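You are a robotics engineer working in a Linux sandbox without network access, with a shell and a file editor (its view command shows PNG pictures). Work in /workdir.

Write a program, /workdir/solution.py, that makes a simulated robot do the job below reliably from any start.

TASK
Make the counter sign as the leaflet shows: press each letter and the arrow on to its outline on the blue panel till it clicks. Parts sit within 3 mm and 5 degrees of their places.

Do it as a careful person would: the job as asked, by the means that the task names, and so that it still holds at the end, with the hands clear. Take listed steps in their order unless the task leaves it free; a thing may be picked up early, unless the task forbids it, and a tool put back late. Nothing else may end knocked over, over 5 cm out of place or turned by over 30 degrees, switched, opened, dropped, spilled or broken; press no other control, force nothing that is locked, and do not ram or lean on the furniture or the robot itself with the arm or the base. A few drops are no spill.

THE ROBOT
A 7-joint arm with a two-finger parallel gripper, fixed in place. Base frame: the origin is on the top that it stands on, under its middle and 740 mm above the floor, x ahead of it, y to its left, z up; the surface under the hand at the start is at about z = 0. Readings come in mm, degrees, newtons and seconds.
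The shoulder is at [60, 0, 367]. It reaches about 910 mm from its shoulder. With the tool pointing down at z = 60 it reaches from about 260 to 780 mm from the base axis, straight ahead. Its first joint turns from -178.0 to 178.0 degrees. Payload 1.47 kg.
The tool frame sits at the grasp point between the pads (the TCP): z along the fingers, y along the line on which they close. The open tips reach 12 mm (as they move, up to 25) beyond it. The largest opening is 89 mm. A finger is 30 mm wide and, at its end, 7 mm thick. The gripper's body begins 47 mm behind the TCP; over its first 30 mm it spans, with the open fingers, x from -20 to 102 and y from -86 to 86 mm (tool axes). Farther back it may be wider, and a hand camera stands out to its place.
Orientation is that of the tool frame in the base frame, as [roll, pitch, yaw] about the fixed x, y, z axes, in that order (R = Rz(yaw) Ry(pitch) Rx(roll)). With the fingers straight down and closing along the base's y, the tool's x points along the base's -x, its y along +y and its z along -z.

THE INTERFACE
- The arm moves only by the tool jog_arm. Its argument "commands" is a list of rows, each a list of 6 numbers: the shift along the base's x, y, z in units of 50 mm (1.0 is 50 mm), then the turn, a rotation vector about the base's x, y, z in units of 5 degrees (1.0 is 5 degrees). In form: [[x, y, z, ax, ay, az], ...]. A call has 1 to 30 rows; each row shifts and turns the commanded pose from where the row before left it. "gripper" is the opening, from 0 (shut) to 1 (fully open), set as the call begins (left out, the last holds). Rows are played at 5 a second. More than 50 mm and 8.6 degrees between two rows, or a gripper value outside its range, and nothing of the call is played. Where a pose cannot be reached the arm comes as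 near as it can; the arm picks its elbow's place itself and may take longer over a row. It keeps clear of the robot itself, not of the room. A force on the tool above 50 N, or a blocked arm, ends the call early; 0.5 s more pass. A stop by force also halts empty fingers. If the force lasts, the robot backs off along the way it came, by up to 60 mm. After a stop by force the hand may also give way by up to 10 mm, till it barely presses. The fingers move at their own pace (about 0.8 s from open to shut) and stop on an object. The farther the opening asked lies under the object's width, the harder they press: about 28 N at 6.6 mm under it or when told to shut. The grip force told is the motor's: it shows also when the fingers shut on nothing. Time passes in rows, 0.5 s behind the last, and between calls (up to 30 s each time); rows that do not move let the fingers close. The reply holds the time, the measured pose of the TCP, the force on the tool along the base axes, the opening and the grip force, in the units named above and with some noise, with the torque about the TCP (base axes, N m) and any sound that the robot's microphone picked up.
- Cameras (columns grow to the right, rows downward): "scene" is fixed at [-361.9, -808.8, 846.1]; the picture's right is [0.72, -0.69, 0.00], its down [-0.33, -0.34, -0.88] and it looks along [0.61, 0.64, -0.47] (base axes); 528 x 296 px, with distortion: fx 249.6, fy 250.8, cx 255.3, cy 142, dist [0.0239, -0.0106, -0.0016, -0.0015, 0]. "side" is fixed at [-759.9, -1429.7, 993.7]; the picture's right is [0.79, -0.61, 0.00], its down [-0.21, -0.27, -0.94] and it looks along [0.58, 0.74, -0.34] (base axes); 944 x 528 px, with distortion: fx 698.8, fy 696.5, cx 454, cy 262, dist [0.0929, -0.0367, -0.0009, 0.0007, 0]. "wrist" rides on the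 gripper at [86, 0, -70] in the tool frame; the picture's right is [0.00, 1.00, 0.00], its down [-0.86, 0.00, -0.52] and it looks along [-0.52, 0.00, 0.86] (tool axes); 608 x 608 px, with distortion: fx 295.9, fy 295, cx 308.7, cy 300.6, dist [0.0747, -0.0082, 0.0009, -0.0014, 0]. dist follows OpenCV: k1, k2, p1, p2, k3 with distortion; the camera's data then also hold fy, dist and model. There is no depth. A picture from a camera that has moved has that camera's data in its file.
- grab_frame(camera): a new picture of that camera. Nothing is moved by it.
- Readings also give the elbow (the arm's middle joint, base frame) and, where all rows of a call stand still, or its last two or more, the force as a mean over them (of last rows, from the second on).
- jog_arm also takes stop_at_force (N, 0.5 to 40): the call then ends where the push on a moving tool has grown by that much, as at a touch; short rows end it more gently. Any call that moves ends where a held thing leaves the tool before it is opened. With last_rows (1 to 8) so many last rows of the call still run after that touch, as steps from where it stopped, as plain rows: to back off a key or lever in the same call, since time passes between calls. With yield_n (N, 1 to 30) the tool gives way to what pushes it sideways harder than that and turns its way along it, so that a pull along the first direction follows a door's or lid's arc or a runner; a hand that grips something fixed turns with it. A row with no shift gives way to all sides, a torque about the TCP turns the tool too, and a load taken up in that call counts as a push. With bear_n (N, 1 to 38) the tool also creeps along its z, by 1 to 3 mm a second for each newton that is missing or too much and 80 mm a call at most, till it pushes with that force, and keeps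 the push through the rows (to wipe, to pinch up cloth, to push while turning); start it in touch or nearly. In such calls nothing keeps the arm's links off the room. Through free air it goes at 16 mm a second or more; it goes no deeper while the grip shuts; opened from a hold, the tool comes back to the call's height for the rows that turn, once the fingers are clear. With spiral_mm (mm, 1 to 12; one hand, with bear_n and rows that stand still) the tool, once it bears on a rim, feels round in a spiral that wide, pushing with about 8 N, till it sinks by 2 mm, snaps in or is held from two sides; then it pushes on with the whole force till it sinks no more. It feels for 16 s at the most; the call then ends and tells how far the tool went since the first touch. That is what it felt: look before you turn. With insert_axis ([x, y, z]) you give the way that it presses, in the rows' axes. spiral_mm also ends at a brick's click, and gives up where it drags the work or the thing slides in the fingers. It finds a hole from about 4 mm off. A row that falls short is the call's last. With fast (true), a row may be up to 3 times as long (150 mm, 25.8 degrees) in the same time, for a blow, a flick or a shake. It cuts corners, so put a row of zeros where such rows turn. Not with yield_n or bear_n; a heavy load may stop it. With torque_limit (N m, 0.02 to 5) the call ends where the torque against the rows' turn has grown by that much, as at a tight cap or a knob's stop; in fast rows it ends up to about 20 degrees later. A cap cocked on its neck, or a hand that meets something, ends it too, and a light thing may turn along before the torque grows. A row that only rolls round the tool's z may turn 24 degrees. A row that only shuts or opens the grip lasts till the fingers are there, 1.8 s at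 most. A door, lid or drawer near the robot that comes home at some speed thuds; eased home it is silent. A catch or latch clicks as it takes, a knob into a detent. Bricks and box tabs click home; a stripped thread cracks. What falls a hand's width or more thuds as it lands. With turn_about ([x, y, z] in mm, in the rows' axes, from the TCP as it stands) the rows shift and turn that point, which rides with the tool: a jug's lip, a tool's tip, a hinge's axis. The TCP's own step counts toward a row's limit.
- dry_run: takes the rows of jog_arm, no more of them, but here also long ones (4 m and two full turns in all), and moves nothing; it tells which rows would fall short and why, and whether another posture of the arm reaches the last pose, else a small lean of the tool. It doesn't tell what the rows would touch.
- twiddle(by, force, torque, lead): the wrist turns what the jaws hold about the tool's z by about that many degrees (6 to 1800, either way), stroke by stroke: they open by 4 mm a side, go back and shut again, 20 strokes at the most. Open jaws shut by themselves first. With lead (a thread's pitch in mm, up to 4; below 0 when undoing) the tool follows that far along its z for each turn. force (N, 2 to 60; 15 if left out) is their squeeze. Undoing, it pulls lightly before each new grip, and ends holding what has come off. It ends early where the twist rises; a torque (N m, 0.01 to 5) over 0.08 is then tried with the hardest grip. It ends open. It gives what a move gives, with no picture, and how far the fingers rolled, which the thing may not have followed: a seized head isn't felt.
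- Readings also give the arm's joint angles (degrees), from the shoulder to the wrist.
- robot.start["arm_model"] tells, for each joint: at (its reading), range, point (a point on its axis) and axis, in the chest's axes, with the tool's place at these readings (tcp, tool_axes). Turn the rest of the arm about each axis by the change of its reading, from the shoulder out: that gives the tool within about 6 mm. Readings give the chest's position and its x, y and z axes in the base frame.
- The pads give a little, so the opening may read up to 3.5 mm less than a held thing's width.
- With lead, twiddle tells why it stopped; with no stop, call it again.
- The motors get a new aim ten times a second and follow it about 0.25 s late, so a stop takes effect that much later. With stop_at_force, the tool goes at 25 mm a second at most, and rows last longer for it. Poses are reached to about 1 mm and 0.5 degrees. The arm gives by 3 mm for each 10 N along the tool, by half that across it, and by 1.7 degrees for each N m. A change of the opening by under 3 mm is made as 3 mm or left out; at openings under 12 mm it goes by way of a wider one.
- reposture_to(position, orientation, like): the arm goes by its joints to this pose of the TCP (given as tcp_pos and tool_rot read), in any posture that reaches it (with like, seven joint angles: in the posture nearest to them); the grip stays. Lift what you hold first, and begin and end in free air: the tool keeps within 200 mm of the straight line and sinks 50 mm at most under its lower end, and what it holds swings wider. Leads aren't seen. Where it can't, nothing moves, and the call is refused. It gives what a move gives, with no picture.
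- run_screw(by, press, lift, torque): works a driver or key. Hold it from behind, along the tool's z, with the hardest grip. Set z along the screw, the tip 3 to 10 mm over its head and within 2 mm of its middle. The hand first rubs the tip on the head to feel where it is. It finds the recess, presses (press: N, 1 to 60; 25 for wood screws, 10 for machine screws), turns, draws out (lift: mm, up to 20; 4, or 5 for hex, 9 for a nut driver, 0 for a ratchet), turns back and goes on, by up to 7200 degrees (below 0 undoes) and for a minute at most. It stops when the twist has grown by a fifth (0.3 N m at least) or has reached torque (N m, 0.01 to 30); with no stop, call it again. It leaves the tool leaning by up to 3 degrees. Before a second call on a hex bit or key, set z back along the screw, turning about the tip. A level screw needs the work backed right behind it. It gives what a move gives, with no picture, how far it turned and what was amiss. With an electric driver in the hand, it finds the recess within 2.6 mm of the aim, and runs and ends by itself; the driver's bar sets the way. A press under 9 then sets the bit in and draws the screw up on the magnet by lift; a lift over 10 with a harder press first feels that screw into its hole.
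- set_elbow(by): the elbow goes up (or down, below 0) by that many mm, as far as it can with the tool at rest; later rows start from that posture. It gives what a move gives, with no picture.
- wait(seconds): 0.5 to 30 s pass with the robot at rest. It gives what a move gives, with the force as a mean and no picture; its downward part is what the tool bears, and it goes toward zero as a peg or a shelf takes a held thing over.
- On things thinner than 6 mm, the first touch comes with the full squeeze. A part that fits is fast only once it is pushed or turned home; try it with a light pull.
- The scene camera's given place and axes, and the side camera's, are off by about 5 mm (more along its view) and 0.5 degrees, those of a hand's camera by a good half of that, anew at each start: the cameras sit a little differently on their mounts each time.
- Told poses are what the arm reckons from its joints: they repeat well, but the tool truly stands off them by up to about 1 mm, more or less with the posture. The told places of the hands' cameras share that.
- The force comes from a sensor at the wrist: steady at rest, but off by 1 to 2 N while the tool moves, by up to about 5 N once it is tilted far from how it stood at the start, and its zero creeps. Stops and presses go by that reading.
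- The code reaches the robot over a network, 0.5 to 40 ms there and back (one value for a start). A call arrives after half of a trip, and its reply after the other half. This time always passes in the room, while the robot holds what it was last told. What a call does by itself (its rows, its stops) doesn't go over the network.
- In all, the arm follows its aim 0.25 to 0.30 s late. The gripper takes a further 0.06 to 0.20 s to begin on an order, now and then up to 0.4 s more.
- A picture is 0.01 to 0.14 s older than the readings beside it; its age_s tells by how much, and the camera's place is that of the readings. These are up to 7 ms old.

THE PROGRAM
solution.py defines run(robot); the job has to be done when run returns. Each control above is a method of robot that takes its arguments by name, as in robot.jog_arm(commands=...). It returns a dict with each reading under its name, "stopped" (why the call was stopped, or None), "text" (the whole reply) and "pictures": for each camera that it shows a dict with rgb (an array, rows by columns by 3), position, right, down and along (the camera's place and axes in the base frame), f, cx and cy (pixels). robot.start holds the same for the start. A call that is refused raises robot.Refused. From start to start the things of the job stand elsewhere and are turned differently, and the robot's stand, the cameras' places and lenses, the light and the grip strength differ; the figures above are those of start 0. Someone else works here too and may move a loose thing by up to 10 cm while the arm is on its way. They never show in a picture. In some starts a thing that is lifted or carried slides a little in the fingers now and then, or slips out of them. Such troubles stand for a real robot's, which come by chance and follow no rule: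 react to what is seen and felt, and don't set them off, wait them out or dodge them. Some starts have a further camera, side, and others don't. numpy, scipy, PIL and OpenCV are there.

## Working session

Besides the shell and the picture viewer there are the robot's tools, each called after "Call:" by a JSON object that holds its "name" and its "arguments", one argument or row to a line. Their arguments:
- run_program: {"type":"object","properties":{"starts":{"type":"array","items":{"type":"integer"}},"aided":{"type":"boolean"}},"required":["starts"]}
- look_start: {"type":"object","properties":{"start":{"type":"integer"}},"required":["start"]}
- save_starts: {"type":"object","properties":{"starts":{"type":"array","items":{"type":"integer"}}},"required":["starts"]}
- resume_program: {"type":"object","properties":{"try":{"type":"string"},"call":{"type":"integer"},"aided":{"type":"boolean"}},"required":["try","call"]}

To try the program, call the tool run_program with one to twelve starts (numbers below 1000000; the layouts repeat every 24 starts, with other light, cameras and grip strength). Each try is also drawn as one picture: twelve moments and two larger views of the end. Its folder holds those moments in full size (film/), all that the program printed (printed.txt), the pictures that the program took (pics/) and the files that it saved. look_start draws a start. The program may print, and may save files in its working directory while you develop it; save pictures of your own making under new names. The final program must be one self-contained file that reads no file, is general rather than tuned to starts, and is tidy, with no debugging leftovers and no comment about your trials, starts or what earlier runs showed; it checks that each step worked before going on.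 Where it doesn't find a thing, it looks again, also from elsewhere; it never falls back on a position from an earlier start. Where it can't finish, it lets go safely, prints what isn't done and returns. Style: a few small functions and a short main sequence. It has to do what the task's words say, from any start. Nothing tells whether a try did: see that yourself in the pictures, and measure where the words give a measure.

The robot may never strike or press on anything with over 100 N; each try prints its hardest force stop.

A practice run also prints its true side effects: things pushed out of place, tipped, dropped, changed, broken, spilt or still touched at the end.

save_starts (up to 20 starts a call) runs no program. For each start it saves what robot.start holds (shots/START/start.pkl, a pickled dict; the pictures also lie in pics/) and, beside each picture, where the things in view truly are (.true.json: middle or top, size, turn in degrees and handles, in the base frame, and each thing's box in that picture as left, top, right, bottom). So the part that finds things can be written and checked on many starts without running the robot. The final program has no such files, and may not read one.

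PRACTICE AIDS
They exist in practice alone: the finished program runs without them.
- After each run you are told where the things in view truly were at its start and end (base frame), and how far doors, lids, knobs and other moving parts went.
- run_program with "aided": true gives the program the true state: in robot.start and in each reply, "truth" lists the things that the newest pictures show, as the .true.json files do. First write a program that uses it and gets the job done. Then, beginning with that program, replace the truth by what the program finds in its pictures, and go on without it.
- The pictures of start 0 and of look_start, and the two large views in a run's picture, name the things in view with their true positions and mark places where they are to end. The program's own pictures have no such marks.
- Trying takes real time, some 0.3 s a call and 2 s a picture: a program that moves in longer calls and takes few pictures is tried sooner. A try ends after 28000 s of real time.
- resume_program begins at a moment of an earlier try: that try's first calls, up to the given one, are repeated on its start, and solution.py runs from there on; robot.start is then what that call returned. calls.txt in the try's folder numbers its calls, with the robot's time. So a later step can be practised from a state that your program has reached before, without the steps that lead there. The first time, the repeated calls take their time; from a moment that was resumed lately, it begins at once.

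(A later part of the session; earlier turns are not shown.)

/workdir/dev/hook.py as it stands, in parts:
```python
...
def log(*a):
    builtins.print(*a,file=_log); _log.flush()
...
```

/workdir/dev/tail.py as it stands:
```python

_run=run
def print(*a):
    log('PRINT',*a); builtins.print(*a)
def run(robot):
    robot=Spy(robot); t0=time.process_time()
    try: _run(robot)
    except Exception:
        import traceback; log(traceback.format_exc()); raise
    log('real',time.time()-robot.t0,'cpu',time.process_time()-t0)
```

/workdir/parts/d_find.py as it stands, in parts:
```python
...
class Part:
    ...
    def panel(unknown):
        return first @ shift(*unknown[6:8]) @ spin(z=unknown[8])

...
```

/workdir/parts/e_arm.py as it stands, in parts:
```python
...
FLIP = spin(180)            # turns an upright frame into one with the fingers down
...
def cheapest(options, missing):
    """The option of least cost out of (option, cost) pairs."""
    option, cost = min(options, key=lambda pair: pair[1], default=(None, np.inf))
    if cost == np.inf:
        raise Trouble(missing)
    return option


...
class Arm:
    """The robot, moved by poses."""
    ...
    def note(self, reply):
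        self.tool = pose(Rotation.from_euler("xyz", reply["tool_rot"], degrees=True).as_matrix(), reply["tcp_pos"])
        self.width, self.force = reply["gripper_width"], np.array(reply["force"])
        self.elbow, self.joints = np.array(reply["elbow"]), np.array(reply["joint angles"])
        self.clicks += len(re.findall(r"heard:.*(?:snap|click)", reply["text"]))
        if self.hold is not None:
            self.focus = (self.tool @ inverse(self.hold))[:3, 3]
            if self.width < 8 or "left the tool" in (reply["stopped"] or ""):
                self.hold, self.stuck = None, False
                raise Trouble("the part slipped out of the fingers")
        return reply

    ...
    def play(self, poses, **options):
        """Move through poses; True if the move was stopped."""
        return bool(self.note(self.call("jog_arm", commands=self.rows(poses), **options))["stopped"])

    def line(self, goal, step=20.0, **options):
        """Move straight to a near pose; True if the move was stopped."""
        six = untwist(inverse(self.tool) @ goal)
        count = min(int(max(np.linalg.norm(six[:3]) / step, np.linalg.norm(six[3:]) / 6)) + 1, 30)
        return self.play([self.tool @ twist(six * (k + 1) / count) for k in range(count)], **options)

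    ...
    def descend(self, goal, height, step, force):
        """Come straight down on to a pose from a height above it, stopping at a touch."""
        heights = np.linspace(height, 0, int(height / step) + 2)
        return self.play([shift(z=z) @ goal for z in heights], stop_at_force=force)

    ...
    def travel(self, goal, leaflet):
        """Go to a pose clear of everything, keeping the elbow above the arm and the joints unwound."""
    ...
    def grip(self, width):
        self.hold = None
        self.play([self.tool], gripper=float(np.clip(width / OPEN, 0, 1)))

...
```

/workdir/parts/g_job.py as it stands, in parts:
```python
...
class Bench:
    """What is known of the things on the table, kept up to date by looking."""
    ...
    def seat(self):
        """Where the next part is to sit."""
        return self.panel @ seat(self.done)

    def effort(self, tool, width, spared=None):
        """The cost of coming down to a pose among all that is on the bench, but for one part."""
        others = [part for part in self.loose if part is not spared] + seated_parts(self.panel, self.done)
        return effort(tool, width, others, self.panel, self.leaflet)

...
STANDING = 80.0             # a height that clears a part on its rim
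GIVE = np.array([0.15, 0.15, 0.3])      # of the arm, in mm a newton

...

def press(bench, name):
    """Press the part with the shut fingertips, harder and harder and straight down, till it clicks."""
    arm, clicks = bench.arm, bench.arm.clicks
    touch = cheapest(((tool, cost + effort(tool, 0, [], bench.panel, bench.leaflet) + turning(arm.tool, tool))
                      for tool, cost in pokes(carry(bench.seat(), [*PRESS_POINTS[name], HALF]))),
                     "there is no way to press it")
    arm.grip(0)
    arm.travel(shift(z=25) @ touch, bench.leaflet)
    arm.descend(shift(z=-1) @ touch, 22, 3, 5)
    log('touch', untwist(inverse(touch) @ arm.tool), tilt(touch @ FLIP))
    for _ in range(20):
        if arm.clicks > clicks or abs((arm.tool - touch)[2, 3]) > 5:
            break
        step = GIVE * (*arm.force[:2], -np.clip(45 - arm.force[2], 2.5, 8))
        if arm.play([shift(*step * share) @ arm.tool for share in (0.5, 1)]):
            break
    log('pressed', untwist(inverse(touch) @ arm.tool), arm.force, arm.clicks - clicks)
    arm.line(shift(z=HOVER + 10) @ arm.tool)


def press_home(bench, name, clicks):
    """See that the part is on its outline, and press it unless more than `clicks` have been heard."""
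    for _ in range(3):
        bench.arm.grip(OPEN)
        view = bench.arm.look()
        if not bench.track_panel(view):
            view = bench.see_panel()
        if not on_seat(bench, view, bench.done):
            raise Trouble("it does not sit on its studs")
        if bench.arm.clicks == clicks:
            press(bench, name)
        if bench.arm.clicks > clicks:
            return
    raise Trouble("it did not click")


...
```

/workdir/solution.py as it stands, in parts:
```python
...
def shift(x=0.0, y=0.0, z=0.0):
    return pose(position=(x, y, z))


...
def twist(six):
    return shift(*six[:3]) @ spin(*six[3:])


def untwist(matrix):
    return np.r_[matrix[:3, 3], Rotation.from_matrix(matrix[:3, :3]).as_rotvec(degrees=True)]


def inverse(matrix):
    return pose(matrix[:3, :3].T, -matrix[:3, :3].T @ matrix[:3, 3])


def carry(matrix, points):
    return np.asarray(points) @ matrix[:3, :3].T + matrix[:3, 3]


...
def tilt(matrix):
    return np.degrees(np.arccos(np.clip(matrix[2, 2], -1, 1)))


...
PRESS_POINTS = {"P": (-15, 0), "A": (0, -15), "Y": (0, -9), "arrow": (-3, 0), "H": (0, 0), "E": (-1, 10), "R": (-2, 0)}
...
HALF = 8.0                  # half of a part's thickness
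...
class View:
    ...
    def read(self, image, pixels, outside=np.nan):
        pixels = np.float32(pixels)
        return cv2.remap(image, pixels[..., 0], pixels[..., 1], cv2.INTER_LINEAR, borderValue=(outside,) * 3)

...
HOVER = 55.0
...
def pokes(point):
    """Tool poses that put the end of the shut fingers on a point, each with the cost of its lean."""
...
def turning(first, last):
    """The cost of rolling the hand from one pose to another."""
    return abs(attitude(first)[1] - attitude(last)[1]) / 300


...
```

```bash
cd /workdir && for d in runs/014_* runs/015_*; do echo $d; grep -h "^pressed" $d/log.txt | sed 's/.*\] \[/[/' | tr '\n' ';'; echo; done
```

```text
runs/014_start56
[-6.   1.3 20.7] 1;[-6.   0.3 18.4] 1;[-6.6  1.2 31.2] 1;[-5.9 -0.1 28.1] 1;[-7.4  1.3 22.8] 1;[-5.4  0.6 16.8] 1;[-5.7 -1.  18.8] 1;[-5.6  0.2 27.9] 1;
runs/014_start58
[-5.2 -5.6 31.4] 1;[-3.7 -3.3 22.6] 1;[-3.7 -2.7 27. ] 1;[-1.   0.3  7.5] 1;[-3.8 -4.2 23.4] 1;[-1.5 -2.5 14.8] 1;[-1.2 -3.3 21.9] 1;[-4.8 -2.  39. ] 1;
runs/014_start59
[-6.7  2.  21.9] 1;[-7.7  2.8 28.3] 1;[-5.9  1.  25.4] 1;[-5.1  0.1 21.4] 1;[-6.6  1.5 30.2] 1;[-7.9  1.3 30.7] 1;[-5.5 -0.4 14.5] 1;[-7.3 -0.6 26.1] 1;
runs/014_start60
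[-7.3  1.8 27.1] 1;[-5.6  0.8 25.2] 1;[-7.2  1.  27. ] 1;[-7.   2.2 29.7] 1;[-7.7  0.5 34.7] 1;[-5.7  1.3 22.5] 1;[-7.8  2.7 35.5] 1;[-6.2  3.2 25.6] 1;
runs/014_start61
[-7.7  0.6 33.8] 1;[-7.  -0.6 26. ] 1;[-5.4 -0.6 21.4] 1;[-5.3 -1.1 28. ] 1;[-7.9  0.7 23.6] 1;[-7.7  0.3 30.9] 1;[-8.1 -0.9 27.5] 1;[-6.3 -1.9 27.5] 1;
runs/014_start62
[-6.2  0.5 25.1] 1;[-7.3  1.1 27.2] 1;[-8.2  1.  33.7] 1;[-6.8  1.6 25.2] 1;[-7.   0.5 28. ] 1;[-5.9  1.7 21. ] 1;[-5.3  2.6 23.9] 1;[-6.6  3.1 24.7] 1;
runs/014_start75
[-5.1  1.7 29.8] 1;[-2.1  0.7  9.6] 1;[-8.7  1.5 31.7] 1;[-6.8  0.6 30.2] 1;[-6.4  1.6 23.2] 1;[-6.   1.8 21.8] 1;[-7.9  1.9 37.1] 1;[-6.2  1.2 21. ] 1;
runs/014_start78
[-2.9 -1.3 13.7] 1;[-4.3 -1.6 21.3] 1;[-7.3 -1.9 31. ] 1;[-7.2 -0.5 30. ] 1;[-4.1 -3.8 35.2] 1;[-2.9 -0.1 15.5] 1;[-6.9 -1.3 32.3] 1;[-7.6  0.2 32.3] 1;
runs/015_start63
[-1.6 -0.7  6.1] 0;[-3.3 -0.9  8.5] 0;[-3.2 -1.6 47.2] 1;[-7.4 -1.7 30.3] 1;[-6.5 -0.1 21.3] 1;[-7.4 -0.4 33.6] 1;[-6.3 -1.2 29.7] 1;[-8.  -1.7 28.7] 1;[-9.1  0.1 36.6] 1;[-8.2  0.7 31.1] 1;
runs/015_start64
[-6.3  0.5 28.2] 1;[-5.9  1.4 27.3] 1;[-0.6 -0.2  4.6] 1;[-6.8  1.7 30.1] 1;[-7.1  2.9 28.7] 1;[-6.9  2.  29.2] 1;[-4.4  2.6 17.1] 1;[-5.1  3.3 20.3] 1;
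runs/015_start65
[-6.8 -5.3 32.7] 1;[-5.3 -4.8 28.1] 1;[-3.6 -2.8 16.4] 1;[-3.7 -5.4 29.5] 1;[-7.1 -5.5 32.5] 1;[-3.9 -3.4 16.8] 1;[-5.3 -6.2 29. ] 1;[-4.2 -3.2 24.9] 1;
runs/015_start66
[-7.2  0.3 20.5] 1;[-8.1  0.4 30.3] 1;[-7.6  1.1 34.2] 1;[-4.3  0.7 19.9] 1;[-6.9 -1.  23.5] 1;[-4.2 -0.5 14.5] 1;[-6.3  0.  27.3] 1;[-4.1  0.7 18.7] 1;
runs/015_start67
[-1.7 -0.1  8.5] 0;[-4.5  1.2 46.6] 1;[-8.7  2.8 34.5] 1;[-7.   0.3 28.2] 1;[-6.7  0.9 31.5] 1;[-7.3  1.8 26.8] 1;[-8.   1.2 23.3] 1;[-6.4 -0.2 24.5] 1;[-4.1 -0.9 18.2] 1;
runs/015_start68
[-8.4  4.4 28.2] 1;[-6.9  0.5 42.6] 1;[-1.8  0.4 10. ] 1;[-7.1  0.9 28.2] 1;[-8.   1.3 31.5] 1;[-6.8  0.9 23.7] 1;[-9.5  0.7 35.9] 1;[-5.6 -0.4 24.4] 1;
runs/015_start69
[-8.   2.9 35.8] 1;[-6.6  0.9 26.5] 1;[-5.5  0.2 27.4] 1;[-5.7 -0.6 35.3] 1;[-7.2  1.7 22.7] 1;[-6.1  1.1 27.7] 1;[-8.1  0.5 37.5] 1;[-6.   1.  28.7] 1;
runs/015_start70
[-2.  -6.4 33.6] 1;[-2.9 -4.3 19.1] 1;[-3.6 -6.3 31.9] 1;[-4.1 -5.4 27.3] 1;[-0.6 -5.1 25.8] 1;[-2.5 -6.  31.4] 1;[-2.2 -2.9 18. ] 1;[-3.9 -4.4 20.3] 1;
runs/015_start71
[-3.3  8.7 39.3] 1;[-3.2  7.  27.8] 1;[-4.5  6.4 26.3] 1;[-4.3  5.8 34.4] 1;[-3.8  5.6 18.3] 1;[-3.5  6.  21.5] 1;[-4.5  5.7 28.6] 1;[-4.   4.6 20.3] 1;
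runs/015_start72
[-5.3  2.  25.9] 1;[-5.8  2.4 25.2] 1;[-4.   3.6 25.2] 1;[-4.1  3.  21. ] 1;[-5.4  2.2 39.6] 1;[-3.1  1.6 26.8] 1;[-2.5  4.2 26.5] 1;[-4.7  5.3 33.5] 1;
runs/015_start73
[-4.8  2.5 18.2] 1;[-7.7  1.2 36.6] 1;[-7.   1.6 32.1] 1;[-3.9  0.3 26.4] 1;[-8.3  1.7 33.7] 1;[-6.3  0.8 28.7] 1;[-7.2  0.1 22.6] 1;[-3.8  0.  21.7] 1;
runs/015_start74
[-6.7  3.7 28.2] 1;[-6.5  1.3 21.7] 1;[-5.4  0.7 19. ] 1;[-7.1 -0.1 32.5] 1;[-7.1  3.4 27.5] 1;[-7.2  1.9 33.1] 1;[-7.7  2.  34.6] 1;[-6.2  0.2 21.7] 1;
```

```bash
cd /workdir && cat > dev/press.py <<'E'
import re,glob,sys,numpy as np
from scipy.spatial.transform import Rotation as R
names="P A Y arrow H E R E".split()
S=[(-96,40),(-32,40),(32,40),(96.5,40),(-96,-40),(-32,-40),(33,-40),(96,-40)]
PP={"P": (-15, 0), "A": (0, -15), "Y": (0, -9), "arrow": (-3, 0), "H": (0, 0), "E": (-1, 10), "R": (-2, 0)}
num=lambda s:np.array([float(x) for x in re.findall(r'-?\d+\.?\d*(?:e-?\d+)?',s)])
rows=[]
for d in sorted(sum((glob.glob(f'runs/{a}_*') for a in sys.argv[1:]),[])):
    step=None;seq=None;panel=None
    for l in open(d+'/log.txt'):
        if l.startswith('panel'): panel=num(l)
        if l.startswith('offset'): step=int(l.split()[1])
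        if l.startswith('touch'): seq=[];lean=num(l)[-1]
        elif l.startswith('pressed'):
            ok=l.strip().endswith('1'); pre=seq[-2] if len(seq)>1 else seq[-1]
            p,r,F,M=pre
            Rm=R.from_euler('xyz',r,degrees=True).as_matrix()
            rz=-0.025
            rx=(rz*F[0]-M[1])/F[2]*1000; ry=(M[0]+rz*F[1])/F[2]*1000
            a=np.radians(panel[5]); c,s=np.cos(a),np.sin(a)
            loc=np.array([c*rx+s*ry,-s*rx+c*ry])
            rows.append((d[5:],names[step],F[2],seq[-1][2][2],np.hypot(*F[:2]),*loc,lean,((r[2]-panel[5])+90)%180-90,ok)); seq=None
        elif seq is not None and 'jog_' in l:
            g=lambda k:num(re.search(k+r'=\[[^]]*\]',l).group(0))
            seq.append((g(' p'),g(' r'),g(' F'),g(' M')))
for n in "P A Y arrow H E R".split():
    rs=[r for r in rows if r[1]==n]
    print(n,'pre mean %.1f'%np.mean([r[2] for r in rs]))
    for r in sorted(rs,key=lambda r:r[2]): print('   %s pre %.0f post %.0f lat %.0f cop %.0f %.0f lean %.0f roll %.0f %s'%(r[0],*r[2:]))
E
python3 dev/press.py 014 015
```

```text
P pre mean 28.6
   014_start78 pre 7 post 14 lat 1 cop -5 19 lean 0 roll 3 True
   015_start73 pre 15 post 18 lat 4 cop 15 1 lean 0 roll 1 True
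   015_start66 pre 16 post 20 lat 6 cop 14 -1 lean 0 roll 4 True
   014_start56 pre 17 post 21 lat 5 cop 14 -2 lean 0 roll -4 True
   014_start59 pre 17 post 22 lat 5 cop 18 -3 lean 0 roll -1 True
   014_start60 pre 21 post 27 lat 5 cop 6 -2 lean 0 roll 0 True
   014_start62 pre 22 post 25 lat 6 cop 4 -6 lean 0 roll -87 True
   015_start72 pre 22 post 26 lat 5 cop 7 -5 lean 0 roll -40 True
   015_start64 pre 24 post 28 lat 6 cop 7 -0 lean 0 roll -3 True
   015_start68 pre 24 post 28 lat 7 cop 13 -3 lean 0 roll -37 True
   015_start74 pre 24 post 28 lat 7 cop 4 -6 lean 0 roll -90 True
   014_start75 pre 28 post 30 lat 8 cop 5 1 lean 0 roll -89 True
   014_start58 pre 28 post 31 lat 7 cop 11 -2 lean 0 roll 4 True
   015_start70 pre 29 post 34 lat 7 cop 3 -5 lean 0 roll -89 True
   015_start65 pre 29 post 33 lat 7 cop 12 1 lean 0 roll 1 True
   014_start61 pre 30 post 34 lat 7 cop 15 1 lean 0 roll 4 True
   015_start69 pre 33 post 36 lat 8 cop 5 -2 lean 0 roll 85 True
   015_start71 pre 36 post 39 lat 9 cop 3 5 lean 0 roll 82 True
   015_start63 pre 46 post 47 lat 5 cop 3 -12 lean 0 roll 89 True
   015_start67 pre 46 post 47 lat 5 cop 5 12 lean 0 roll 86 True
   015_start63 pre 48 post 6 lat 3 cop 4 -14 lean 0 roll 89 False
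   015_start67 pre 48 post 8 lat 3 cop 6 12 lean 0 roll 86 False
   015_start63 pre 49 post 8 lat 4 cop 4 -12 lean 0 roll 89 False
A pre mean 22.9
   014_start75 pre 5 post 10 lat 1 cop -18 6 lean 0 roll -4 True
   015_start70 pre 13 post 19 lat 3 cop -3 2 lean 0 roll -2 True
   014_start56 pre 16 post 18 lat 6 cop -2 6 lean 0 roll 0 True
   015_start74 pre 17 post 22 lat 5 cop -7 4 lean 0 roll -19 True
   014_start78 pre 18 post 21 lat 5 cop -8 13 lean 0 roll -71 True
   014_start58 pre 20 post 23 lat 5 cop 4 6 lean 0 roll 78 True
   015_start69 pre 21 post 26 lat 5 cop -2 9 lean 0 roll -89 True
   015_start72 pre 21 post 25 lat 5 cop -4 5 lean 0 roll -76 True
   014_start60 pre 22 post 25 lat 6 cop -2 4 lean 0 roll 2 True
   014_start61 pre 22 post 26 lat 6 cop -3 2 lean 0 roll -6 True
   014_start59 pre 24 post 28 lat 6 cop 8 -1 lean 0 roll 6 True
   015_start64 pre 24 post 27 lat 7 cop -2 4 lean 0 roll -1 True
   014_start62 pre 25 post 27 lat 8 cop -2 7 lean 0 roll -75 True
   015_start65 pre 25 post 28 lat 7 cop 1 13 lean 0 roll -83 True
   015_start71 pre 26 post 28 lat 8 cop 1 11 lean 0 roll 67 True
   015_start63 pre 27 post 30 lat 9 cop -1 6 lean 0 roll -40 True
   015_start66 pre 28 post 30 lat 8 cop 4 9 lean 0 roll -89 True
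   015_start67 pre 29 post 34 lat 7 cop 2 11 lean 0 roll -88 True
   015_start73 pre 33 post 37 lat 7 cop 0 4 lean 0 roll -3 True
   015_start68 pre 42 post 43 lat 7 cop 12 4 lean 0 roll -1 True
Y pre mean 21.4
   015_start68 pre 4 post 10 lat 1 cop 9 8 lean 0 roll -88 True
   015_start64 pre 5 post 5 lat 1 cop 9 -5 lean 0 roll 86 True
   015_start65 pre 12 post 16 lat 3 cop 8 2 lean 0 roll 2 True
   015_start74 pre 16 post 19 lat 5 cop 0 6 lean 0 roll 60 True
   014_start61 pre 18 post 21 lat 4 cop 7 -2 lean 0 roll 2 True
   015_start63 pre 18 post 21 lat 6 cop 2 2 lean 0 roll 13 True
   015_start71 pre 21 post 26 lat 5 cop 2 7 lean 0 roll -89 True
   014_start58 pre 21 post 27 lat 3 cop 3 0 lean 0 roll -1 True
   014_start59 pre 21 post 25 lat 5 cop 2 3 lean 0 roll -0 True
   015_start72 pre 22 post 25 lat 6 cop -1 3 lean 0 roll 5 True
   015_start67 pre 22 post 28 lat 5 cop 3 7 lean 0 roll -84 True
   015_start69 pre 22 post 27 lat 5 cop 3 3 lean 0 roll 5 True
   014_start60 pre 25 post 27 lat 8 cop -3 5 lean 0 roll 88 True
   015_start73 pre 26 post 32 lat 5 cop 4 11 lean 0 roll 61 True
   014_start78 pre 26 post 31 lat 6 cop -5 5 lean 0 roll 62 True
   014_start75 pre 27 post 32 lat 7 cop -3 5 lean 0 roll 2 True
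   014_start56 pre 29 post 31 lat 7 cop 2 4 lean 0 roll 2 True
   015_start70 pre 29 post 32 lat 8 cop -4 1 lean 0 roll 2 True
   015_start66 pre 31 post 34 lat 8 cop 3 1 lean 0 roll -3 True
   014_start62 pre 33 post 34 lat 9 cop -1 2 lean 0 roll 0 True
arrow pre mean 24.7
   014_start58 pre 8 post 8 lat 1 cop 3 -13 lean 0 roll 87 True
   015_start66 pre 18 post 20 lat 5 cop 7 -4 lean 0 roll -88 True
   015_start72 pre 18 post 21 lat 5 cop 3 -3 lean 0 roll 88 True
   014_start59 pre 19 post 21 lat 5 cop 8 1 lean 0 roll 86 True
   015_start73 pre 22 post 26 lat 4 cop 3 4 lean 0 roll 86 True
   015_start68 pre 23 post 28 lat 6 cop 4 0 lean 0 roll -24 True
   014_start56 pre 24 post 28 lat 5 cop 3 2 lean 0 roll 85 True
   014_start62 pre 24 post 25 lat 7 cop -2 -3 lean 0 roll -24 True
   015_start65 pre 24 post 30 lat 5 cop 7 2 lean 0 roll 87 True
   014_start61 pre 25 post 28 lat 6 cop 6 3 lean 0 roll -89 True
   015_start67 pre 25 post 32 lat 5 cop 4 4 lean 0 roll -89 True
   015_start70 pre 26 post 27 lat 7 cop -2 -6 lean 0 roll 86 True
   014_start60 pre 26 post 30 lat 7 cop -2 -2 lean 0 roll 86 True
   014_start78 pre 28 post 30 lat 7 cop -9 3 lean 0 roll -23 True
   015_start64 pre 29 post 30 lat 8 cop -0 -3 lean 0 roll 85 True
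   014_start75 pre 29 post 30 lat 8 cop -3 5 lean 0 roll -84 True
   015_start74 pre 31 post 32 lat 7 cop -3 3 lean 0 roll 88 True
   015_start69 pre 32 post 35 lat 6 cop 4 -0 lean 0 roll -20 True
   015_start71 pre 32 post 34 lat 7 cop 2 3 lean 0 roll 85 True
   015_start63 pre 33 post 34 lat 10 cop 2 -2 lean 0 roll 7 True
H pre mean 24.4
   015_start71 pre 16 post 18 lat 5 cop 3 6 lean 0 roll -90 True
   015_start69 pre 18 post 23 lat 5 cop 4 -1 lean 0 roll -26 True
   014_start61 pre 19 post 24 lat 6 cop 9 1 lean 0 roll 2 True
   014_start58 pre 20 post 23 lat 4 cop 4 -2 lean 0 roll 3 True
   014_start75 pre 20 post 23 lat 6 cop -2 -0 lean 0 roll -84 True
   014_start56 pre 21 post 23 lat 8 cop 1 -4 lean 0 roll -36 True
   015_start66 pre 21 post 24 lat 7 cop 2 -0 lean 0 roll -79 True
   015_start70 pre 22 post 26 lat 4 cop -2 -5 lean 0 roll 82 True
   014_start62 pre 22 post 28 lat 5 cop -0 -2 lean 0 roll 84 True
   015_start64 pre 23 post 29 lat 5 cop -0 -1 lean 0 roll 86 True
   015_start67 pre 25 post 27 lat 7 cop -0 0 lean 0 roll -86 True
   015_start74 pre 25 post 28 lat 7 cop -2 2 lean 0 roll -88 True
   014_start60 pre 28 post 35 lat 5 cop -2 1 lean 0 roll -2 True
   015_start65 pre 28 post 32 lat 8 cop 2 3 lean 0 roll 88 True
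   015_start63 pre 28 post 30 lat 7 cop 1 -3 lean 0 roll -33 True
   014_start59 pre 30 post 30 lat 9 cop 6 0 lean 0 roll -3 True
   015_start73 pre 30 post 34 lat 8 cop 4 2 lean 0 roll -30 True
   015_start68 pre 30 post 32 lat 9 cop 7 2 lean 0 roll 1 True
   014_start78 pre 31 post 35 lat 5 cop -1 2 lean 12 roll -40 True
   015_start72 pre 32 post 40 lat 4 cop -1 -1 lean 12 roll -18 True
E pre mean 20.8
   014_start78 pre 8 post 16 lat 1 cop -7 0 lean 0 roll -88 True
   014_start58 pre 11 post 15 lat 2 cop 9 -7 lean 0 roll -4 True
   015_start66 pre 11 post 14 lat 2 cop 12 -5 lean 0 roll -2 True
   015_start65 pre 15 post 17 lat 5 cop 6 12 lean 0 roll 2 True
   014_start56 pre 15 post 17 lat 6 cop 4 -9 lean 0 roll 86 True
   015_start66 pre 15 post 19 lat 2 cop 11 -12 lean 0 roll 0 True
   015_start67 pre 15 post 18 lat 5 cop -2 -2 lean 0 roll -1 True
   014_start62 pre 17 post 21 lat 5 cop -5 -3 lean 0 roll -0 True
   015_start70 pre 17 post 20 lat 5 cop -7 -12 lean 0 roll 90 True
   015_start64 pre 17 post 20 lat 6 cop 1 -10 lean 0 roll 78 True
   015_start71 pre 18 post 20 lat 6 cop -1 -4 lean 0 roll -77 True
   015_start67 pre 18 post 23 lat 6 cop 2 -3 lean 0 roll -3 True
   015_start71 pre 18 post 22 lat 6 cop 2 -1 lean 0 roll -27 True
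   014_start75 pre 18 post 22 lat 6 cop -5 1 lean 0 roll 2 True
   015_start72 pre 18 post 27 lat 2 cop 3 -8 lean 0 roll -61 True
   015_start74 pre 18 post 22 lat 6 cop -5 -2 lean 0 roll -6 True
   014_start60 pre 18 post 22 lat 5 cop -1 -7 lean 0 roll 5 True
   015_start65 pre 19 post 25 lat 3 cop 8 1 lean 0 roll 4 True
   014_start75 pre 20 post 21 lat 7 cop -7 -2 lean 0 roll 80 True
   015_start68 pre 20 post 24 lat 6 cop 1 -2 lean 0 roll -77 True
   015_start73 pre 21 post 22 lat 6 cop 1 -4 lean 0 roll -75 True
   014_start62 pre 22 post 25 lat 7 cop -7 -5 lean 0 roll 1 True
   015_start68 pre 22 post 24 lat 7 cop 4 -4 lean 0 roll 34 True
   014_start59 pre 23 post 26 lat 8 cop 6 -9 lean 0 roll -67 True
   014_start56 pre 23 post 28 lat 5 cop 1 -3 lean 0 roll 4 True
   014_start60 pre 24 post 26 lat 7 cop -2 -11 lean 0 roll 79 True
   014_start61 pre 24 post 28 lat 7 cop 4 -0 lean 0 roll 14 True
   015_start63 pre 24 post 29 lat 6 cop 1 -9 lean 0 roll -41 True
   015_start69 pre 24 post 29 lat 6 cop 7 -7 lean 0 roll -11 True
   015_start73 pre 24 post 29 lat 6 cop 4 -1 lean 0 roll 3 True
   015_start64 pre 24 post 29 lat 6 cop 2 -5 lean 0 roll -37 True
   015_start69 pre 26 post 28 lat 7 cop 7 -6 lean 0 roll -3 True
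   015_start70 pre 26 post 31 lat 4 cop -5 -5 lean 0 roll 4 True
   014_start58 pre 27 post 39 lat 4 cop -5 -5 lean 12 roll 36 True
   014_start78 pre 27 post 32 lat 6 cop -0 -1 lean 0 roll -32 True
   014_start61 pre 28 post 31 lat 8 cop 7 -3 lean 0 roll -2 True
   015_start63 pre 28 post 31 lat 8 cop -3 -5 lean 0 roll 4 True
   014_start59 pre 29 post 31 lat 9 cop 5 -5 lean 0 roll 0 True
   015_start74 pre 29 post 33 lat 8 cop -2 -5 lean 0 roll 40 True
   015_start72 pre 30 post 34 lat 7 cop -1 -3 lean 0 roll 0 True
R pre mean 23.2
   014_start58 pre 10 post 22 lat 1 cop 3 -4 lean 0 roll 90 True
   014_start59 pre 11 post 14 lat 4 cop 4 -7 lean 0 roll 87 True
   015_start64 pre 14 post 17 lat 4 cop 0 -3 lean 0 roll -40 True
   015_start70 pre 15 post 18 lat 2 cop -8 -7 lean 0 roll 5 True
   014_start56 pre 16 post 19 lat 6 cop 4 -4 lean 0 roll -29 True
   015_start73 pre 17 post 23 lat 5 cop 1 5 lean 0 roll 60 True
   015_start67 pre 20 post 24 lat 6 cop 6 1 lean 0 roll -17 True
   014_start62 pre 20 post 24 lat 5 cop -6 2 lean 0 roll 4 True
   015_start72 pre 21 post 26 lat 4 cop 2 3 lean 0 roll -72 True
   015_start66 pre 22 post 27 lat 6 cop 5 -2 lean 0 roll -84 True
   014_start61 pre 22 post 28 lat 5 cop 7 4 lean 0 roll 6 True
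   014_start78 pre 26 post 32 lat 6 cop 0 3 lean 0 roll 83 True
   015_start71 pre 26 post 29 lat 7 cop 1 2 lean 0 roll 88 True
   015_start65 pre 27 post 29 lat 8 cop 9 3 lean 0 roll -2 True
   015_start74 pre 31 post 35 lat 8 cop -2 2 lean 0 roll -13 True
   014_start60 pre 31 post 36 lat 8 cop -3 -1 lean 0 roll -40 True
   015_start69 pre 33 post 38 lat 8 cop 4 1 lean 0 roll -87 True
   015_start63 pre 33 post 37 lat 9 cop 1 -5 lean 0 roll -89 True
   015_start68 pre 34 post 36 lat 9 cop 4 2 lean 0 roll 89 True
   014_start75 pre 35 post 37 lat 8 cop -6 3 lean 0 roll -4 True
```

```bash
cd /workdir && cp -r parts /tmp/parts_v015 && mkdir -p dev/old && cp -r parts dev/old/parts_v015 && python3 - <<'E'
import re
p='parts/g_job.py'; s=open(p).read()
old=s[s.index("def press(bench, name):"):s.index("def press_home")]
new='''def press(bench, name):
    """Press the part with the shut fingertips, harder and harder, till it clicks."""
    arm, clicks = bench.arm, bench.arm.clicks
    point = carry(bench.seat(), [*PRESS_POINTS[name], HALF])
    touch = cheapest(((tool, cost + effort(tool, 0, [], bench.panel, bench.leaflet) + turning(arm.tool, tool))
                      for tool, cost in pokes(point)), "there is no way to press it")
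    arm.grip(0)
    arm.travel(shift(z=25) @ touch, bench.leaflet)
    arm.descend(shift(z=-1) @ touch, 22, 3, 5)
    log('touch', untwist(inverse(touch) @ arm.tool), tilt(touch @ FLIP))
    for _ in range(20):
        if arm.clicks > clicks or abs((arm.tool - touch)[2, 3]) > 5:
            break
        # Giving way to side force and torque keeps the push straight and midway between the studs.
        torque = arm.torque + np.cross(arm.tool[:3, 3] - point, arm.force) / 1000
        step = GIVE * (*arm.force[:2], -np.clip(45 - arm.force[2], 2.5, 8), *torque)
        if arm.play([shift(*point) @ twist(step * share) @ shift(*-point) @ arm.tool for share in (0.5, 1)]):
            break
    log('pressed', untwist(inverse(touch) @ arm.tool), arm.force, arm.clicks - clicks)
    arm.line(shift(z=HOVER + 10) @ arm.tool)


'''
s=s.replace(old,new)
s=s.replace("GIVE = np.array([0.15, 0.15, 0.3])      # of the arm, in mm a newton","GIVE = np.array([0.15, 0.15, 0.3, 1.7, 1.7, 0])     # of the arm, in mm a newton and degrees a newton metre")
open(p,'w').write(s)
p='parts/e_arm.py'; s=open(p).read()
s=s.replace('''self.width, self.force = reply["gripper_width"], np.array(reply["force"])''','''self.width, self.force, self.torque = reply["gripper_width"], np.array(reply["force"]), np.array(reply["moment"])''')
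open(p,'w').write(s)
E
cat > dev/presstail.py <<'E'

PANELS={63:[540.13,53.82,11.99,0.04,0.,-69.15],67:[501.06,-64.44,11.94,-0.16,-0.02,134.96]}
def _run(robot):
    bench=Bench(Arm(robot))
    six=min(PANELS.values(),key=lambda p:np.linalg.norm((twist(np.array(p))@seat(0))[:2,3]-bench.arm.tool[:2,3]))
    bench.panel=twist(np.array(six)); bench.leaflet=shift(2000)
    log('panel',untwist(bench.panel),1); log('offset 0')
    press(bench,'P')
E
cat parts/*.py dev/hook.py dev/tail.py dev/presstail.py > solution.py; sed -n 48,54p runs/015_start63/calls.txt | cut -c1-150; sed -n 47,53p runs/015_start67/calls.txt | cut -c1-150
```

```text
48 97.1 s jog_arm
49 98.4 s jog_arm
50 98.5 s grab_frame
51 100.3 s jog_arm
52 100.3 s dry_run
53 101.2 s jog_arm
54 103.7 s jog_arm
47 84.9 s jog_arm
48 86.2 s jog_arm
49 86.3 s grab_frame
50 88.2 s jog_arm
51 88.2 s dry_run
52 90.2 s jog_arm
53 92.5 s jog_arm
```

Call:
{"name": "resume_program", "arguments": {
  "try": "015_start63",
  "call": 50
}}

```text
start 63: the program ran to its end; ended at 121 s after 22 calls; force stops 1, the hardest at 50 N; side effects: none; picture: runs/016_start63/film.png
truly, at the start (base frame, mm): blue sign panel middle [540.0, 53.0, 9.0], turned -69.0 degrees; letter p middle [390.0, -117.0, 17.0], turned 140.0 degrees; letter a middle [226.0, -167.0, 17.0], turned 134.0 degrees; letter y middle [637.0, 264.0, 17.0], turned 52.0 degrees; sign arrow middle [762.0, 265.0, 17.0], turned 50.0 degrees; letter h middle [339.0, -172.0, 17.0], turned -77.0 degrees; letter e middle [288.0, -234.0, 14.0], turned -139.0 degrees; letter r middle [720.0, 330.0, 17.0], turned -25.0 degrees; letter e middle [700.0, 202.0, 17.0], turned 38.0 degrees; left letter board middle [297.0, -112.0, 5.0],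 turned 52.0 degrees; orange work shirt middle [175.0, -571.0, 11.0], its own corners (two of the hem, then the upper outer ends) [[31.0, -492.0, 9.0], [96.0, -426.0, 10.0], [207.0, -461.0, 10.0], [65.0, -603.0, 10.0]], the middle of its top edge [45.0, -441.0, 2.0], 29% lying open
truly, at the end (base frame, mm): blue sign panel middle [540.0, 53.0, 9.0], turned -69.0 degrees; letter p middle [543.0, 157.0, 21.0], turned -69.0 degrees; letter a middle [226.0, -167.0, 17.0], turned 134.0 degrees; letter y middle [637.0, 264.0, 17.0], turned 52.0 degrees; sign arrow middle [762.0, 265.0, 17.0], turned 50.0 degrees; letter h middle [339.0, -172.0, 17.0], turned -77.0 degrees; letter e middle [288.0, -234.0, 14.0], turned -139.0 degrees; letter r middle [720.0, 330.0, 17.0], turned -25.0 degrees; letter e middle [700.0, 202.0, 17.0], turned 38.0 degrees; right letter board middle [700.0, 264.0, 5.0], turned 46.0 degrees; counter sign leaflet middle [336.0, 305.0, 133.0], turned 45.0 degrees; left letter board middle [297.0, -112.0, 5.0], turned 52.0 degrees
```

Call:
{"name": "resume_program", "arguments": {
  "try": "015_start67",
  "call": 49
}}

```text
start 67: the program ran to its end; ended at 112 s after 24 calls; force stops 1, the hardest at 51 N; side effects: none; picture: runs/017_start67/film.png
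truly, at the start (base frame, mm): blue sign panel middle [502.0, -64.0, 9.0], turned 135.0 degrees; letter p middle [808.0, -274.0, 17.0], turned 36.0 degrees; letter a middle [615.0, -292.0, 17.0], turned 45.0 degrees; letter y middle [330.0, 59.0, 17.0], turned -15.0 degrees; sign arrow middle [289.0, 218.0, 17.0], turned 176.0 degrees; letter h middle [771.0, -204.0, 17.0], turned 141.0 degrees; letter e middle [680.0, -344.0, 17.0], turned -152.0 degrees; letter r middle [268.0, 121.0, 17.0], turned -59.0 degrees; letter e middle [407.0, 96.0, 16.0], turned 127.0 degrees; counter sign leaflet middle [321.0, -226.0, 133.0], turned 139.0 degrees
truly, at the end (base frame, mm): blue sign panel middle [502.0, -64.0, 9.0], turned 135.0 degrees; letter p middle [542.0, -160.0, 21.0], turned 135.0 degrees; letter a middle [615.0, -292.0, 17.0], turned 45.0 degrees; letter y middle [330.0, 59.0, 17.0], turned -15.0 degrees; sign arrow middle [289.0, 218.0, 17.0], turned 176.0 degrees; letter h middle [771.0, -204.0, 17.0], turned 141.0 degrees; letter e middle [680.0, -344.0, 17.0], turned -152.0 degrees; letter r middle [268.0, 121.0, 17.0], turned -59.0 degrees; letter e middle [407.0, 96.0, 16.0], turned 127.0 degrees; left letter board middle [704.0, -260.0, 5.0], turned 139.0 degrees; counter sign leaflet middle [321.0, -226.0, 133.0], turned 139.0 degrees; right letter board middle [308.0, 131.0, 5.0], turned 135.0 degrees
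```

```bash
cd /workdir && for d in runs/016_start63 runs/017_start67; do cat $d/log.txt | cut -c1-200 | sed 's/w=.*//;s/jog_ {[^}]*}//'; done
```

```text
panel [540.13  53.82  11.99   0.04   0.   -69.15] 1
offset 0
  [1]  t=100.3 p=[550.9, 160.1, 92.7] r=[179.6, -0.4, 21.2] F=[-0.2, 0.3, -0.4] M=[-0.07, -0.03, 0.0] 
  [2] dry every row is in reach
  [3]  t=101.2 p=[538.4, 171.5, 78.8] r=[179.8, 0.0, 19.6] F=[-0.1, -0.1, -0.3] M=[0.01, -0.01, 0.0] 
  [4]  t=103.7 p=[537.6, 171.0, 53.6] r=[-179.7, -0.1, 19.7] F=[-0.5, -0.1, 0.1] M=[0.01, -0.05, 0.0] 
touch [-0.64  0.6  -0.75  0.3   0.1   0.07] 0.0
  [5]  t=104.6 p=[538.0, 172.3, 53.4] r=[-179.8, -0.1, 19.7] F=[-1.6, -0.9, 3.9] M=[-0.02, 0.01, 0.0] 
  [6]  t=105.5 p=[537.9, 172.3, 53.3] r=[-179.8, -0.1, 19.7] F=[-3.0, -0.7, 9.8] M=[-0.06, 0.12, -0.01] 
  [7]  t=106.5 p=[537.9, 172.5, 53.1] r=[-179.8, -0.1, 19.7] F=[-5.2, -1.2, 13.8] M=[-0.08, 0.14, -0.01] 
  [8]  t=107.4 p=[537.8, 173.0, 52.8] r=[-179.9, -0.1, 19.7] F=[-5.2, -2.1, 17.9] M=[-0.14, 0.22, 0.01] 
  [9]  t=108.3 p=[537.8, 173.0, 52.7] r=[-179.9, -0.1, 19.7] F=[-7.0, -1.5, 22.2] M=[-0.17, 0.28, -0.05] 
  [10]  t=109.3 p=[537.8, 173.2, 52.6] r=[179.6, 0.1, 19.7] F=[-7.3, -2.1, 27.4] M=[-0.17, 0.16, -0.02] 
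  [11]  t=110.2 p=[537.8, 173.2, 52.6] r=[179.5, 0.1, 19.7] F=[-7.4, -2.7, 30.6] M=[-0.19, 0.2, 0.01] 
  [12]  t=111.2 p=[537.8, 173.2, 52.6] r=[179.5, 0.0, 19.7] F=[-7.3, -3.3, 33.9] M=[-0.21, 0.28, 0.01] 
  [13]  t=112.1 p=[537.7, 173.2, 52.6] r=[179.5, 0.0, 19.7] F=[-8.4, -2.5, 39.4] M=[-0.3, 0.33, -0.02] 
  [14]  t=113.0 p=[537.8, 173.4, 52.5] r=[178.9, 0.2, 19.7] F=[-8.4, -3.3, 40.6] M=[-0.25, 0.19, -0.03] 
  [15]  t=114.0 p=[537.7, 173.4, 52.5] r=[178.9, 0.1, 19.7] F=[-8.0, -3.0, 43.7] M=[-0.23, 0.27, -0.05] 
  [16]  t=114.9 p=[537.7, 173.4, 52.5] r=[178.9, 0.1, 19.7] F=[-6.1, -2.5, 42.7] M=[-0.27, 0.25, -0.02] 
  [17]  t=115.8 p=[537.8, 173.5, 52.5] r=[178.5, 0.1, 19.7] F=[-5.9, -2.8, 43.5] M=[-0.21, 0.14, -0.02] 
  [18]  t=116.8 p=[537.8, 173.4, 52.5] r=[178.5, 0.1, 19.7] F=[-4.7, -1.7, 44.6] M=[-0.23, 0.19, -0.03] 
  [19]  t=117.7 p=[537.7, 173.5, 52.5] r=[178.5, 0.0, 19.7] F=[-3.8, -1.6, 45.8] M=[-0.27, 0.22, -0.03] 
  [20]  t=118.7 p=[537.8, 173.6, 52.5] r=[178.3, 0.2, 19.7] F=[-4.7, -1.8, 46.2] M=[-0.15, 0.07, -0.02] 
  [21]  t=119.5 p=[537.9, 174.1, 54.2] r=[178.3, 0.1, 19.6] F=[0.3, -0.4, 1.2] M=[0.07, 0.02, 0.01] 
pressed [ 0.69 -2.22 -1.35 -1.7  -0.1   0.17] [ 0.3 -0.4  1.2] 0
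  [22]  t=120.9 p=[537.4, 173.3, 117.0] r=[178.3, 0.1, 19.6] F=[0.0, -0.2, -0.5] M=[0.02, 0.01, 0.0] 
real 18.895495176315308 cpu 0.29477406599999995
panel [501.06 -64.44  11.94  -0.16  -0.02 134.96] 1
offset 0
  [1]  t=88.1 p=[532.3, -168.5, 95.9] r=[-179.7, -32.5, 44.5] F=[-0.1, 0.1, -0.1] M=[-0.04, -0.01, 0.05] 
  [2] dry every row is in reach
  [3]  t=89.9 p=[550.5, -171.4, 78.5] r=[-180.0, 0.3, 40.8] F=[0.2, 0.3, 0.3] M=[-0.03, 0.04, 0.01] 
  [4]  t=92.2 p=[551.9, -172.0, 53.5] r=[179.8, -0.1, 40.8] F=[-0.8, -1.0, 4.2] M=[-0.01, 0.08, 0.0] 
touch [ 0.07  1.06 -0.59 -0.2   0.1  -0.02] 0.0
  [5]  t=93.2 p=[552.2, -172.3, 53.4] r=[179.8, -0.1, 40.8] F=[-2.9, -0.1, 8.6] M=[-0.01, 0.14, 0.02] 
  [6]  t=94.2 p=[553.5, -173.5, 52.8] r=[-180.0, 0.0, 40.8] F=[-0.8, -1.6, 11.5] M=[-0.02, 0.17, 0.03] 
  [7]  t=95.1 p=[553.7, -173.5, 52.7] r=[-179.8, 0.2, 40.8] F=[-4.0, 0.6, 17.0] M=[0.01, 0.28, -0.01] 
  [8]  t=96.1 p=[553.7, -173.5, 52.7] r=[-179.8, 0.2, 40.7] F=[-5.6, 0.3, 21.4] M=[0.02, 0.36, 0.02] 
  [9]  t=97.0 p=[553.8, -173.5, 52.6] r=[-179.9, 0.5, 40.8] F=[-6.2, 1.3, 24.4] M=[0.11, 0.29, 0.02] 
  [10]  t=98.0 p=[553.9, -173.6, 52.6] r=[-179.6, 0.5, 40.8] F=[-7.4, 2.6, 30.0] M=[0.09, 0.36, -0.01] 
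  [11]  t=99.0 p=[553.8, -173.5, 52.6] r=[-179.7, 0.4, 40.8] F=[-7.4, 1.9, 33.1] M=[0.15, 0.4, 0.01] 
  [12]  t=99.9 p=[553.9, -173.5, 52.5] r=[-179.5, 0.6, 40.8] F=[-9.0, 1.7, 37.5] M=[0.23, 0.28, 0.03] 
  [13]  t=100.9 p=[553.9, -173.6, 52.5] r=[-179.5, 0.4, 40.8] F=[-8.7, 2.8, 41.3] M=[0.06, 0.49, 0.01] 
  [14]  t=101.8 p=[553.8, -173.4, 52.5] r=[-179.9, 0.7, 40.8] F=[-7.9, 2.3, 42.4] M=[0.2, 0.35, 0.0] 
  [15]  t=102.8 p=[553.9, -173.5, 52.5] r=[-179.6, 0.4, 40.8] F=[-6.7, 2.4, 43.4] M=[0.1, 0.41, -0.01] 
  [16]  t=103.8 p=[553.9, -173.4, 52.5] r=[-179.7, 0.7, 40.8] F=[-4.7, 1.6, 41.7] M=[0.15, 0.28, 0.0] 
  [17]  t=104.7 p=[553.8, -173.4, 52.5] r=[-179.8, 0.6, 40.8] F=[-4.0, 2.2, 43.5] M=[0.12, 0.33, -0.02] 
  [18]  t=105.7 p=[553.8, -173.4, 52.5] r=[-179.9, 0.6, 40.8] F=[-4.4, 1.2, 45.0] M=[0.13, 0.32, 0.01] 
  [19]  t=106.6 p=[553.8, -173.4, 52.5] r=[180.0, 0.6, 40.8] F=[-3.7, 1.6, 46.4] M=[0.12, 0.35, -0.01] 
  [20]  t=107.6 p=[553.9, -173.4, 52.4] r=[-179.7, 0.8, 40.8] F=[-4.8, 0.6, 47.6] M=[0.19, 0.18, 0.01] 
  [21]  t=108.5 p=[553.9, -173.4, 52.4] r=[-179.7, 0.7, 40.8] F=[-3.0, 0.7, 47.0] M=[0.16, 0.21, 0.0] 
  [22]  t=109.5 p=[553.9, -173.4, 52.4] r=[-179.7, 0.7, 40.8] F=[-4.2, 1.0, 49.4] M=[0.2, 0.21, 0.0] 
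  [23]  t=110.4 p=[554.5, -173.8, 53.5] r=[-179.8, 0.6, 40.8] F=[-1.3, -0.1, 5.7] M=[0.03, 0.07, -0.01] 
pressed [ 0.86  4.12 -0.59  0.2  -0.6  -0.02] [-1.3 -0.1  5.7] 0
  [24]  t=111.7 p=[554.2, -172.9, 116.2] r=[-179.8, 0.7, 40.9] F=[0.1, 0.0, -0.1] M=[0.0, 0.03, 0.0] 
real 30.82176375389099 cpu 0.30603768900000006
```

```bash
cd /workdir && echo 'PRESS_POINTS["P"]=(-3,-2)' >> dev/presstail.py && cat parts/*.py dev/hook.py dev/tail.py dev/presstail.py > solution.py
```

```text
(no output)
```

Call:
{"name": "resume_program", "arguments": {
  "try": "015_start63",
  "call": 50
}}

```text
start 63: the program ran to its end; ended at 113 s after 13 calls; force stops 0; side effects: none; picture: runs/018_start63/film.png
truly, at the start (base frame, mm): blue sign panel middle [540.0, 53.0, 9.0], turned -69.0 degrees; letter p middle [390.0, -117.0, 17.0], turned 140.0 degrees; letter a middle [226.0, -167.0, 17.0], turned 134.0 degrees; letter y middle [637.0, 264.0, 17.0], turned 52.0 degrees; sign arrow middle [762.0, 265.0, 17.0], turned 50.0 degrees; letter h middle [339.0, -172.0, 17.0], turned -77.0 degrees; letter e middle [288.0, -234.0, 14.0], turned -139.0 degrees; letter r middle [720.0, 330.0, 17.0], turned -25.0 degrees; letter e middle [700.0, 202.0, 17.0], turned 38.0 degrees; left letter board middle [297.0, -112.0, 5.0], turned 52.0 degrees; orange work shirt middle [175.0, -571.0, 11.0], its own corners (two of the hem, then the upper outer ends) [[31.0, -492.0, 9.0], [96.0, -426.0, 10.0], [207.0, -461.0, 10.0], [65.0, -603.0, 10.0]], the middle of its top edge [45.0, -441.0, 2.0], 29% lying open
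truly, at the end (base frame, mm): blue sign panel middle [540.0, 53.0, 9.0], turned -69.0 degrees; letter p middle [543.0, 157.0, 20.0], turned -69.0 degrees; letter a middle [226.0, -167.0, 17.0], turned 134.0 degrees; letter y middle [637.0, 264.0, 17.0], turned 52.0 degrees; sign arrow middle [762.0, 265.0, 17.0], turned 50.0 degrees; letter h middle [339.0, -172.0, 17.0], turned -77.0 degrees; letter e middle [288.0, -234.0, 14.0], turned -139.0 degrees; letter r middle [720.0, 330.0, 17.0], turned -25.0 degrees; letter e middle [700.0, 202.0, 17.0], turned 38.0 degrees; right letter board middle [700.0, 264.0, 5.0], turned 46.0 degrees; counter sign leaflet middle [336.0, 305.0, 133.0], turned 45.0 degrees; left letter board middle [297.0, -112.0, 5.0], turned 52.0 degrees
```

Call:
{"name": "resume_program", "arguments": {
  "try": "015_start67",
  "call": 49
}}

```text
start 67: the program ran to its end; ended at 103 s after 13 calls; force stops 0; side effects: none; picture: runs/019_start67/film.png
truly, at the start (base frame, mm): blue sign panel middle [502.0, -64.0, 9.0], turned 135.0 degrees; letter p middle [808.0, -274.0, 17.0], turned 36.0 degrees; letter a middle [615.0, -292.0, 17.0], turned 45.0 degrees; letter y middle [330.0, 59.0, 17.0], turned -15.0 degrees; sign arrow middle [289.0, 218.0, 17.0], turned 176.0 degrees; letter h middle [771.0, -204.0, 17.0], turned 141.0 degrees; letter e middle [680.0, -344.0, 17.0], turned -152.0 degrees; letter r middle [268.0, 121.0, 17.0], turned -59.0 degrees; letter e middle [407.0, 96.0, 16.0], turned 127.0 degrees; counter sign leaflet middle [321.0, -226.0, 133.0], turned 139.0 degrees
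truly, at the end (base frame, mm): blue sign panel middle [502.0, -64.0, 9.0], turned 135.0 degrees; letter p middle [542.0, -160.0, 20.0], turned 135.0 degrees; letter a middle [615.0, -292.0, 17.0], turned 45.0 degrees; letter y middle [330.0, 59.0, 17.0], turned -15.0 degrees; sign arrow middle [289.0, 218.0, 17.0], turned 176.0 degrees; letter h middle [771.0, -204.0, 17.0], turned 141.0 degrees; letter e middle [680.0, -344.0, 17.0], turned -152.0 degrees; letter r middle [268.0, 121.0, 17.0], turned -59.0 degrees; letter e middle [407.0, 96.0, 16.0], turned 127.0 degrees; left letter board middle [704.0, -260.0, 5.0], turned 139.0 degrees; counter sign leaflet middle [321.0, -226.0, 133.0], turned 139.0 degrees; right letter board middle [308.0, 131.0, 5.0], turned 135.0 degrees
```

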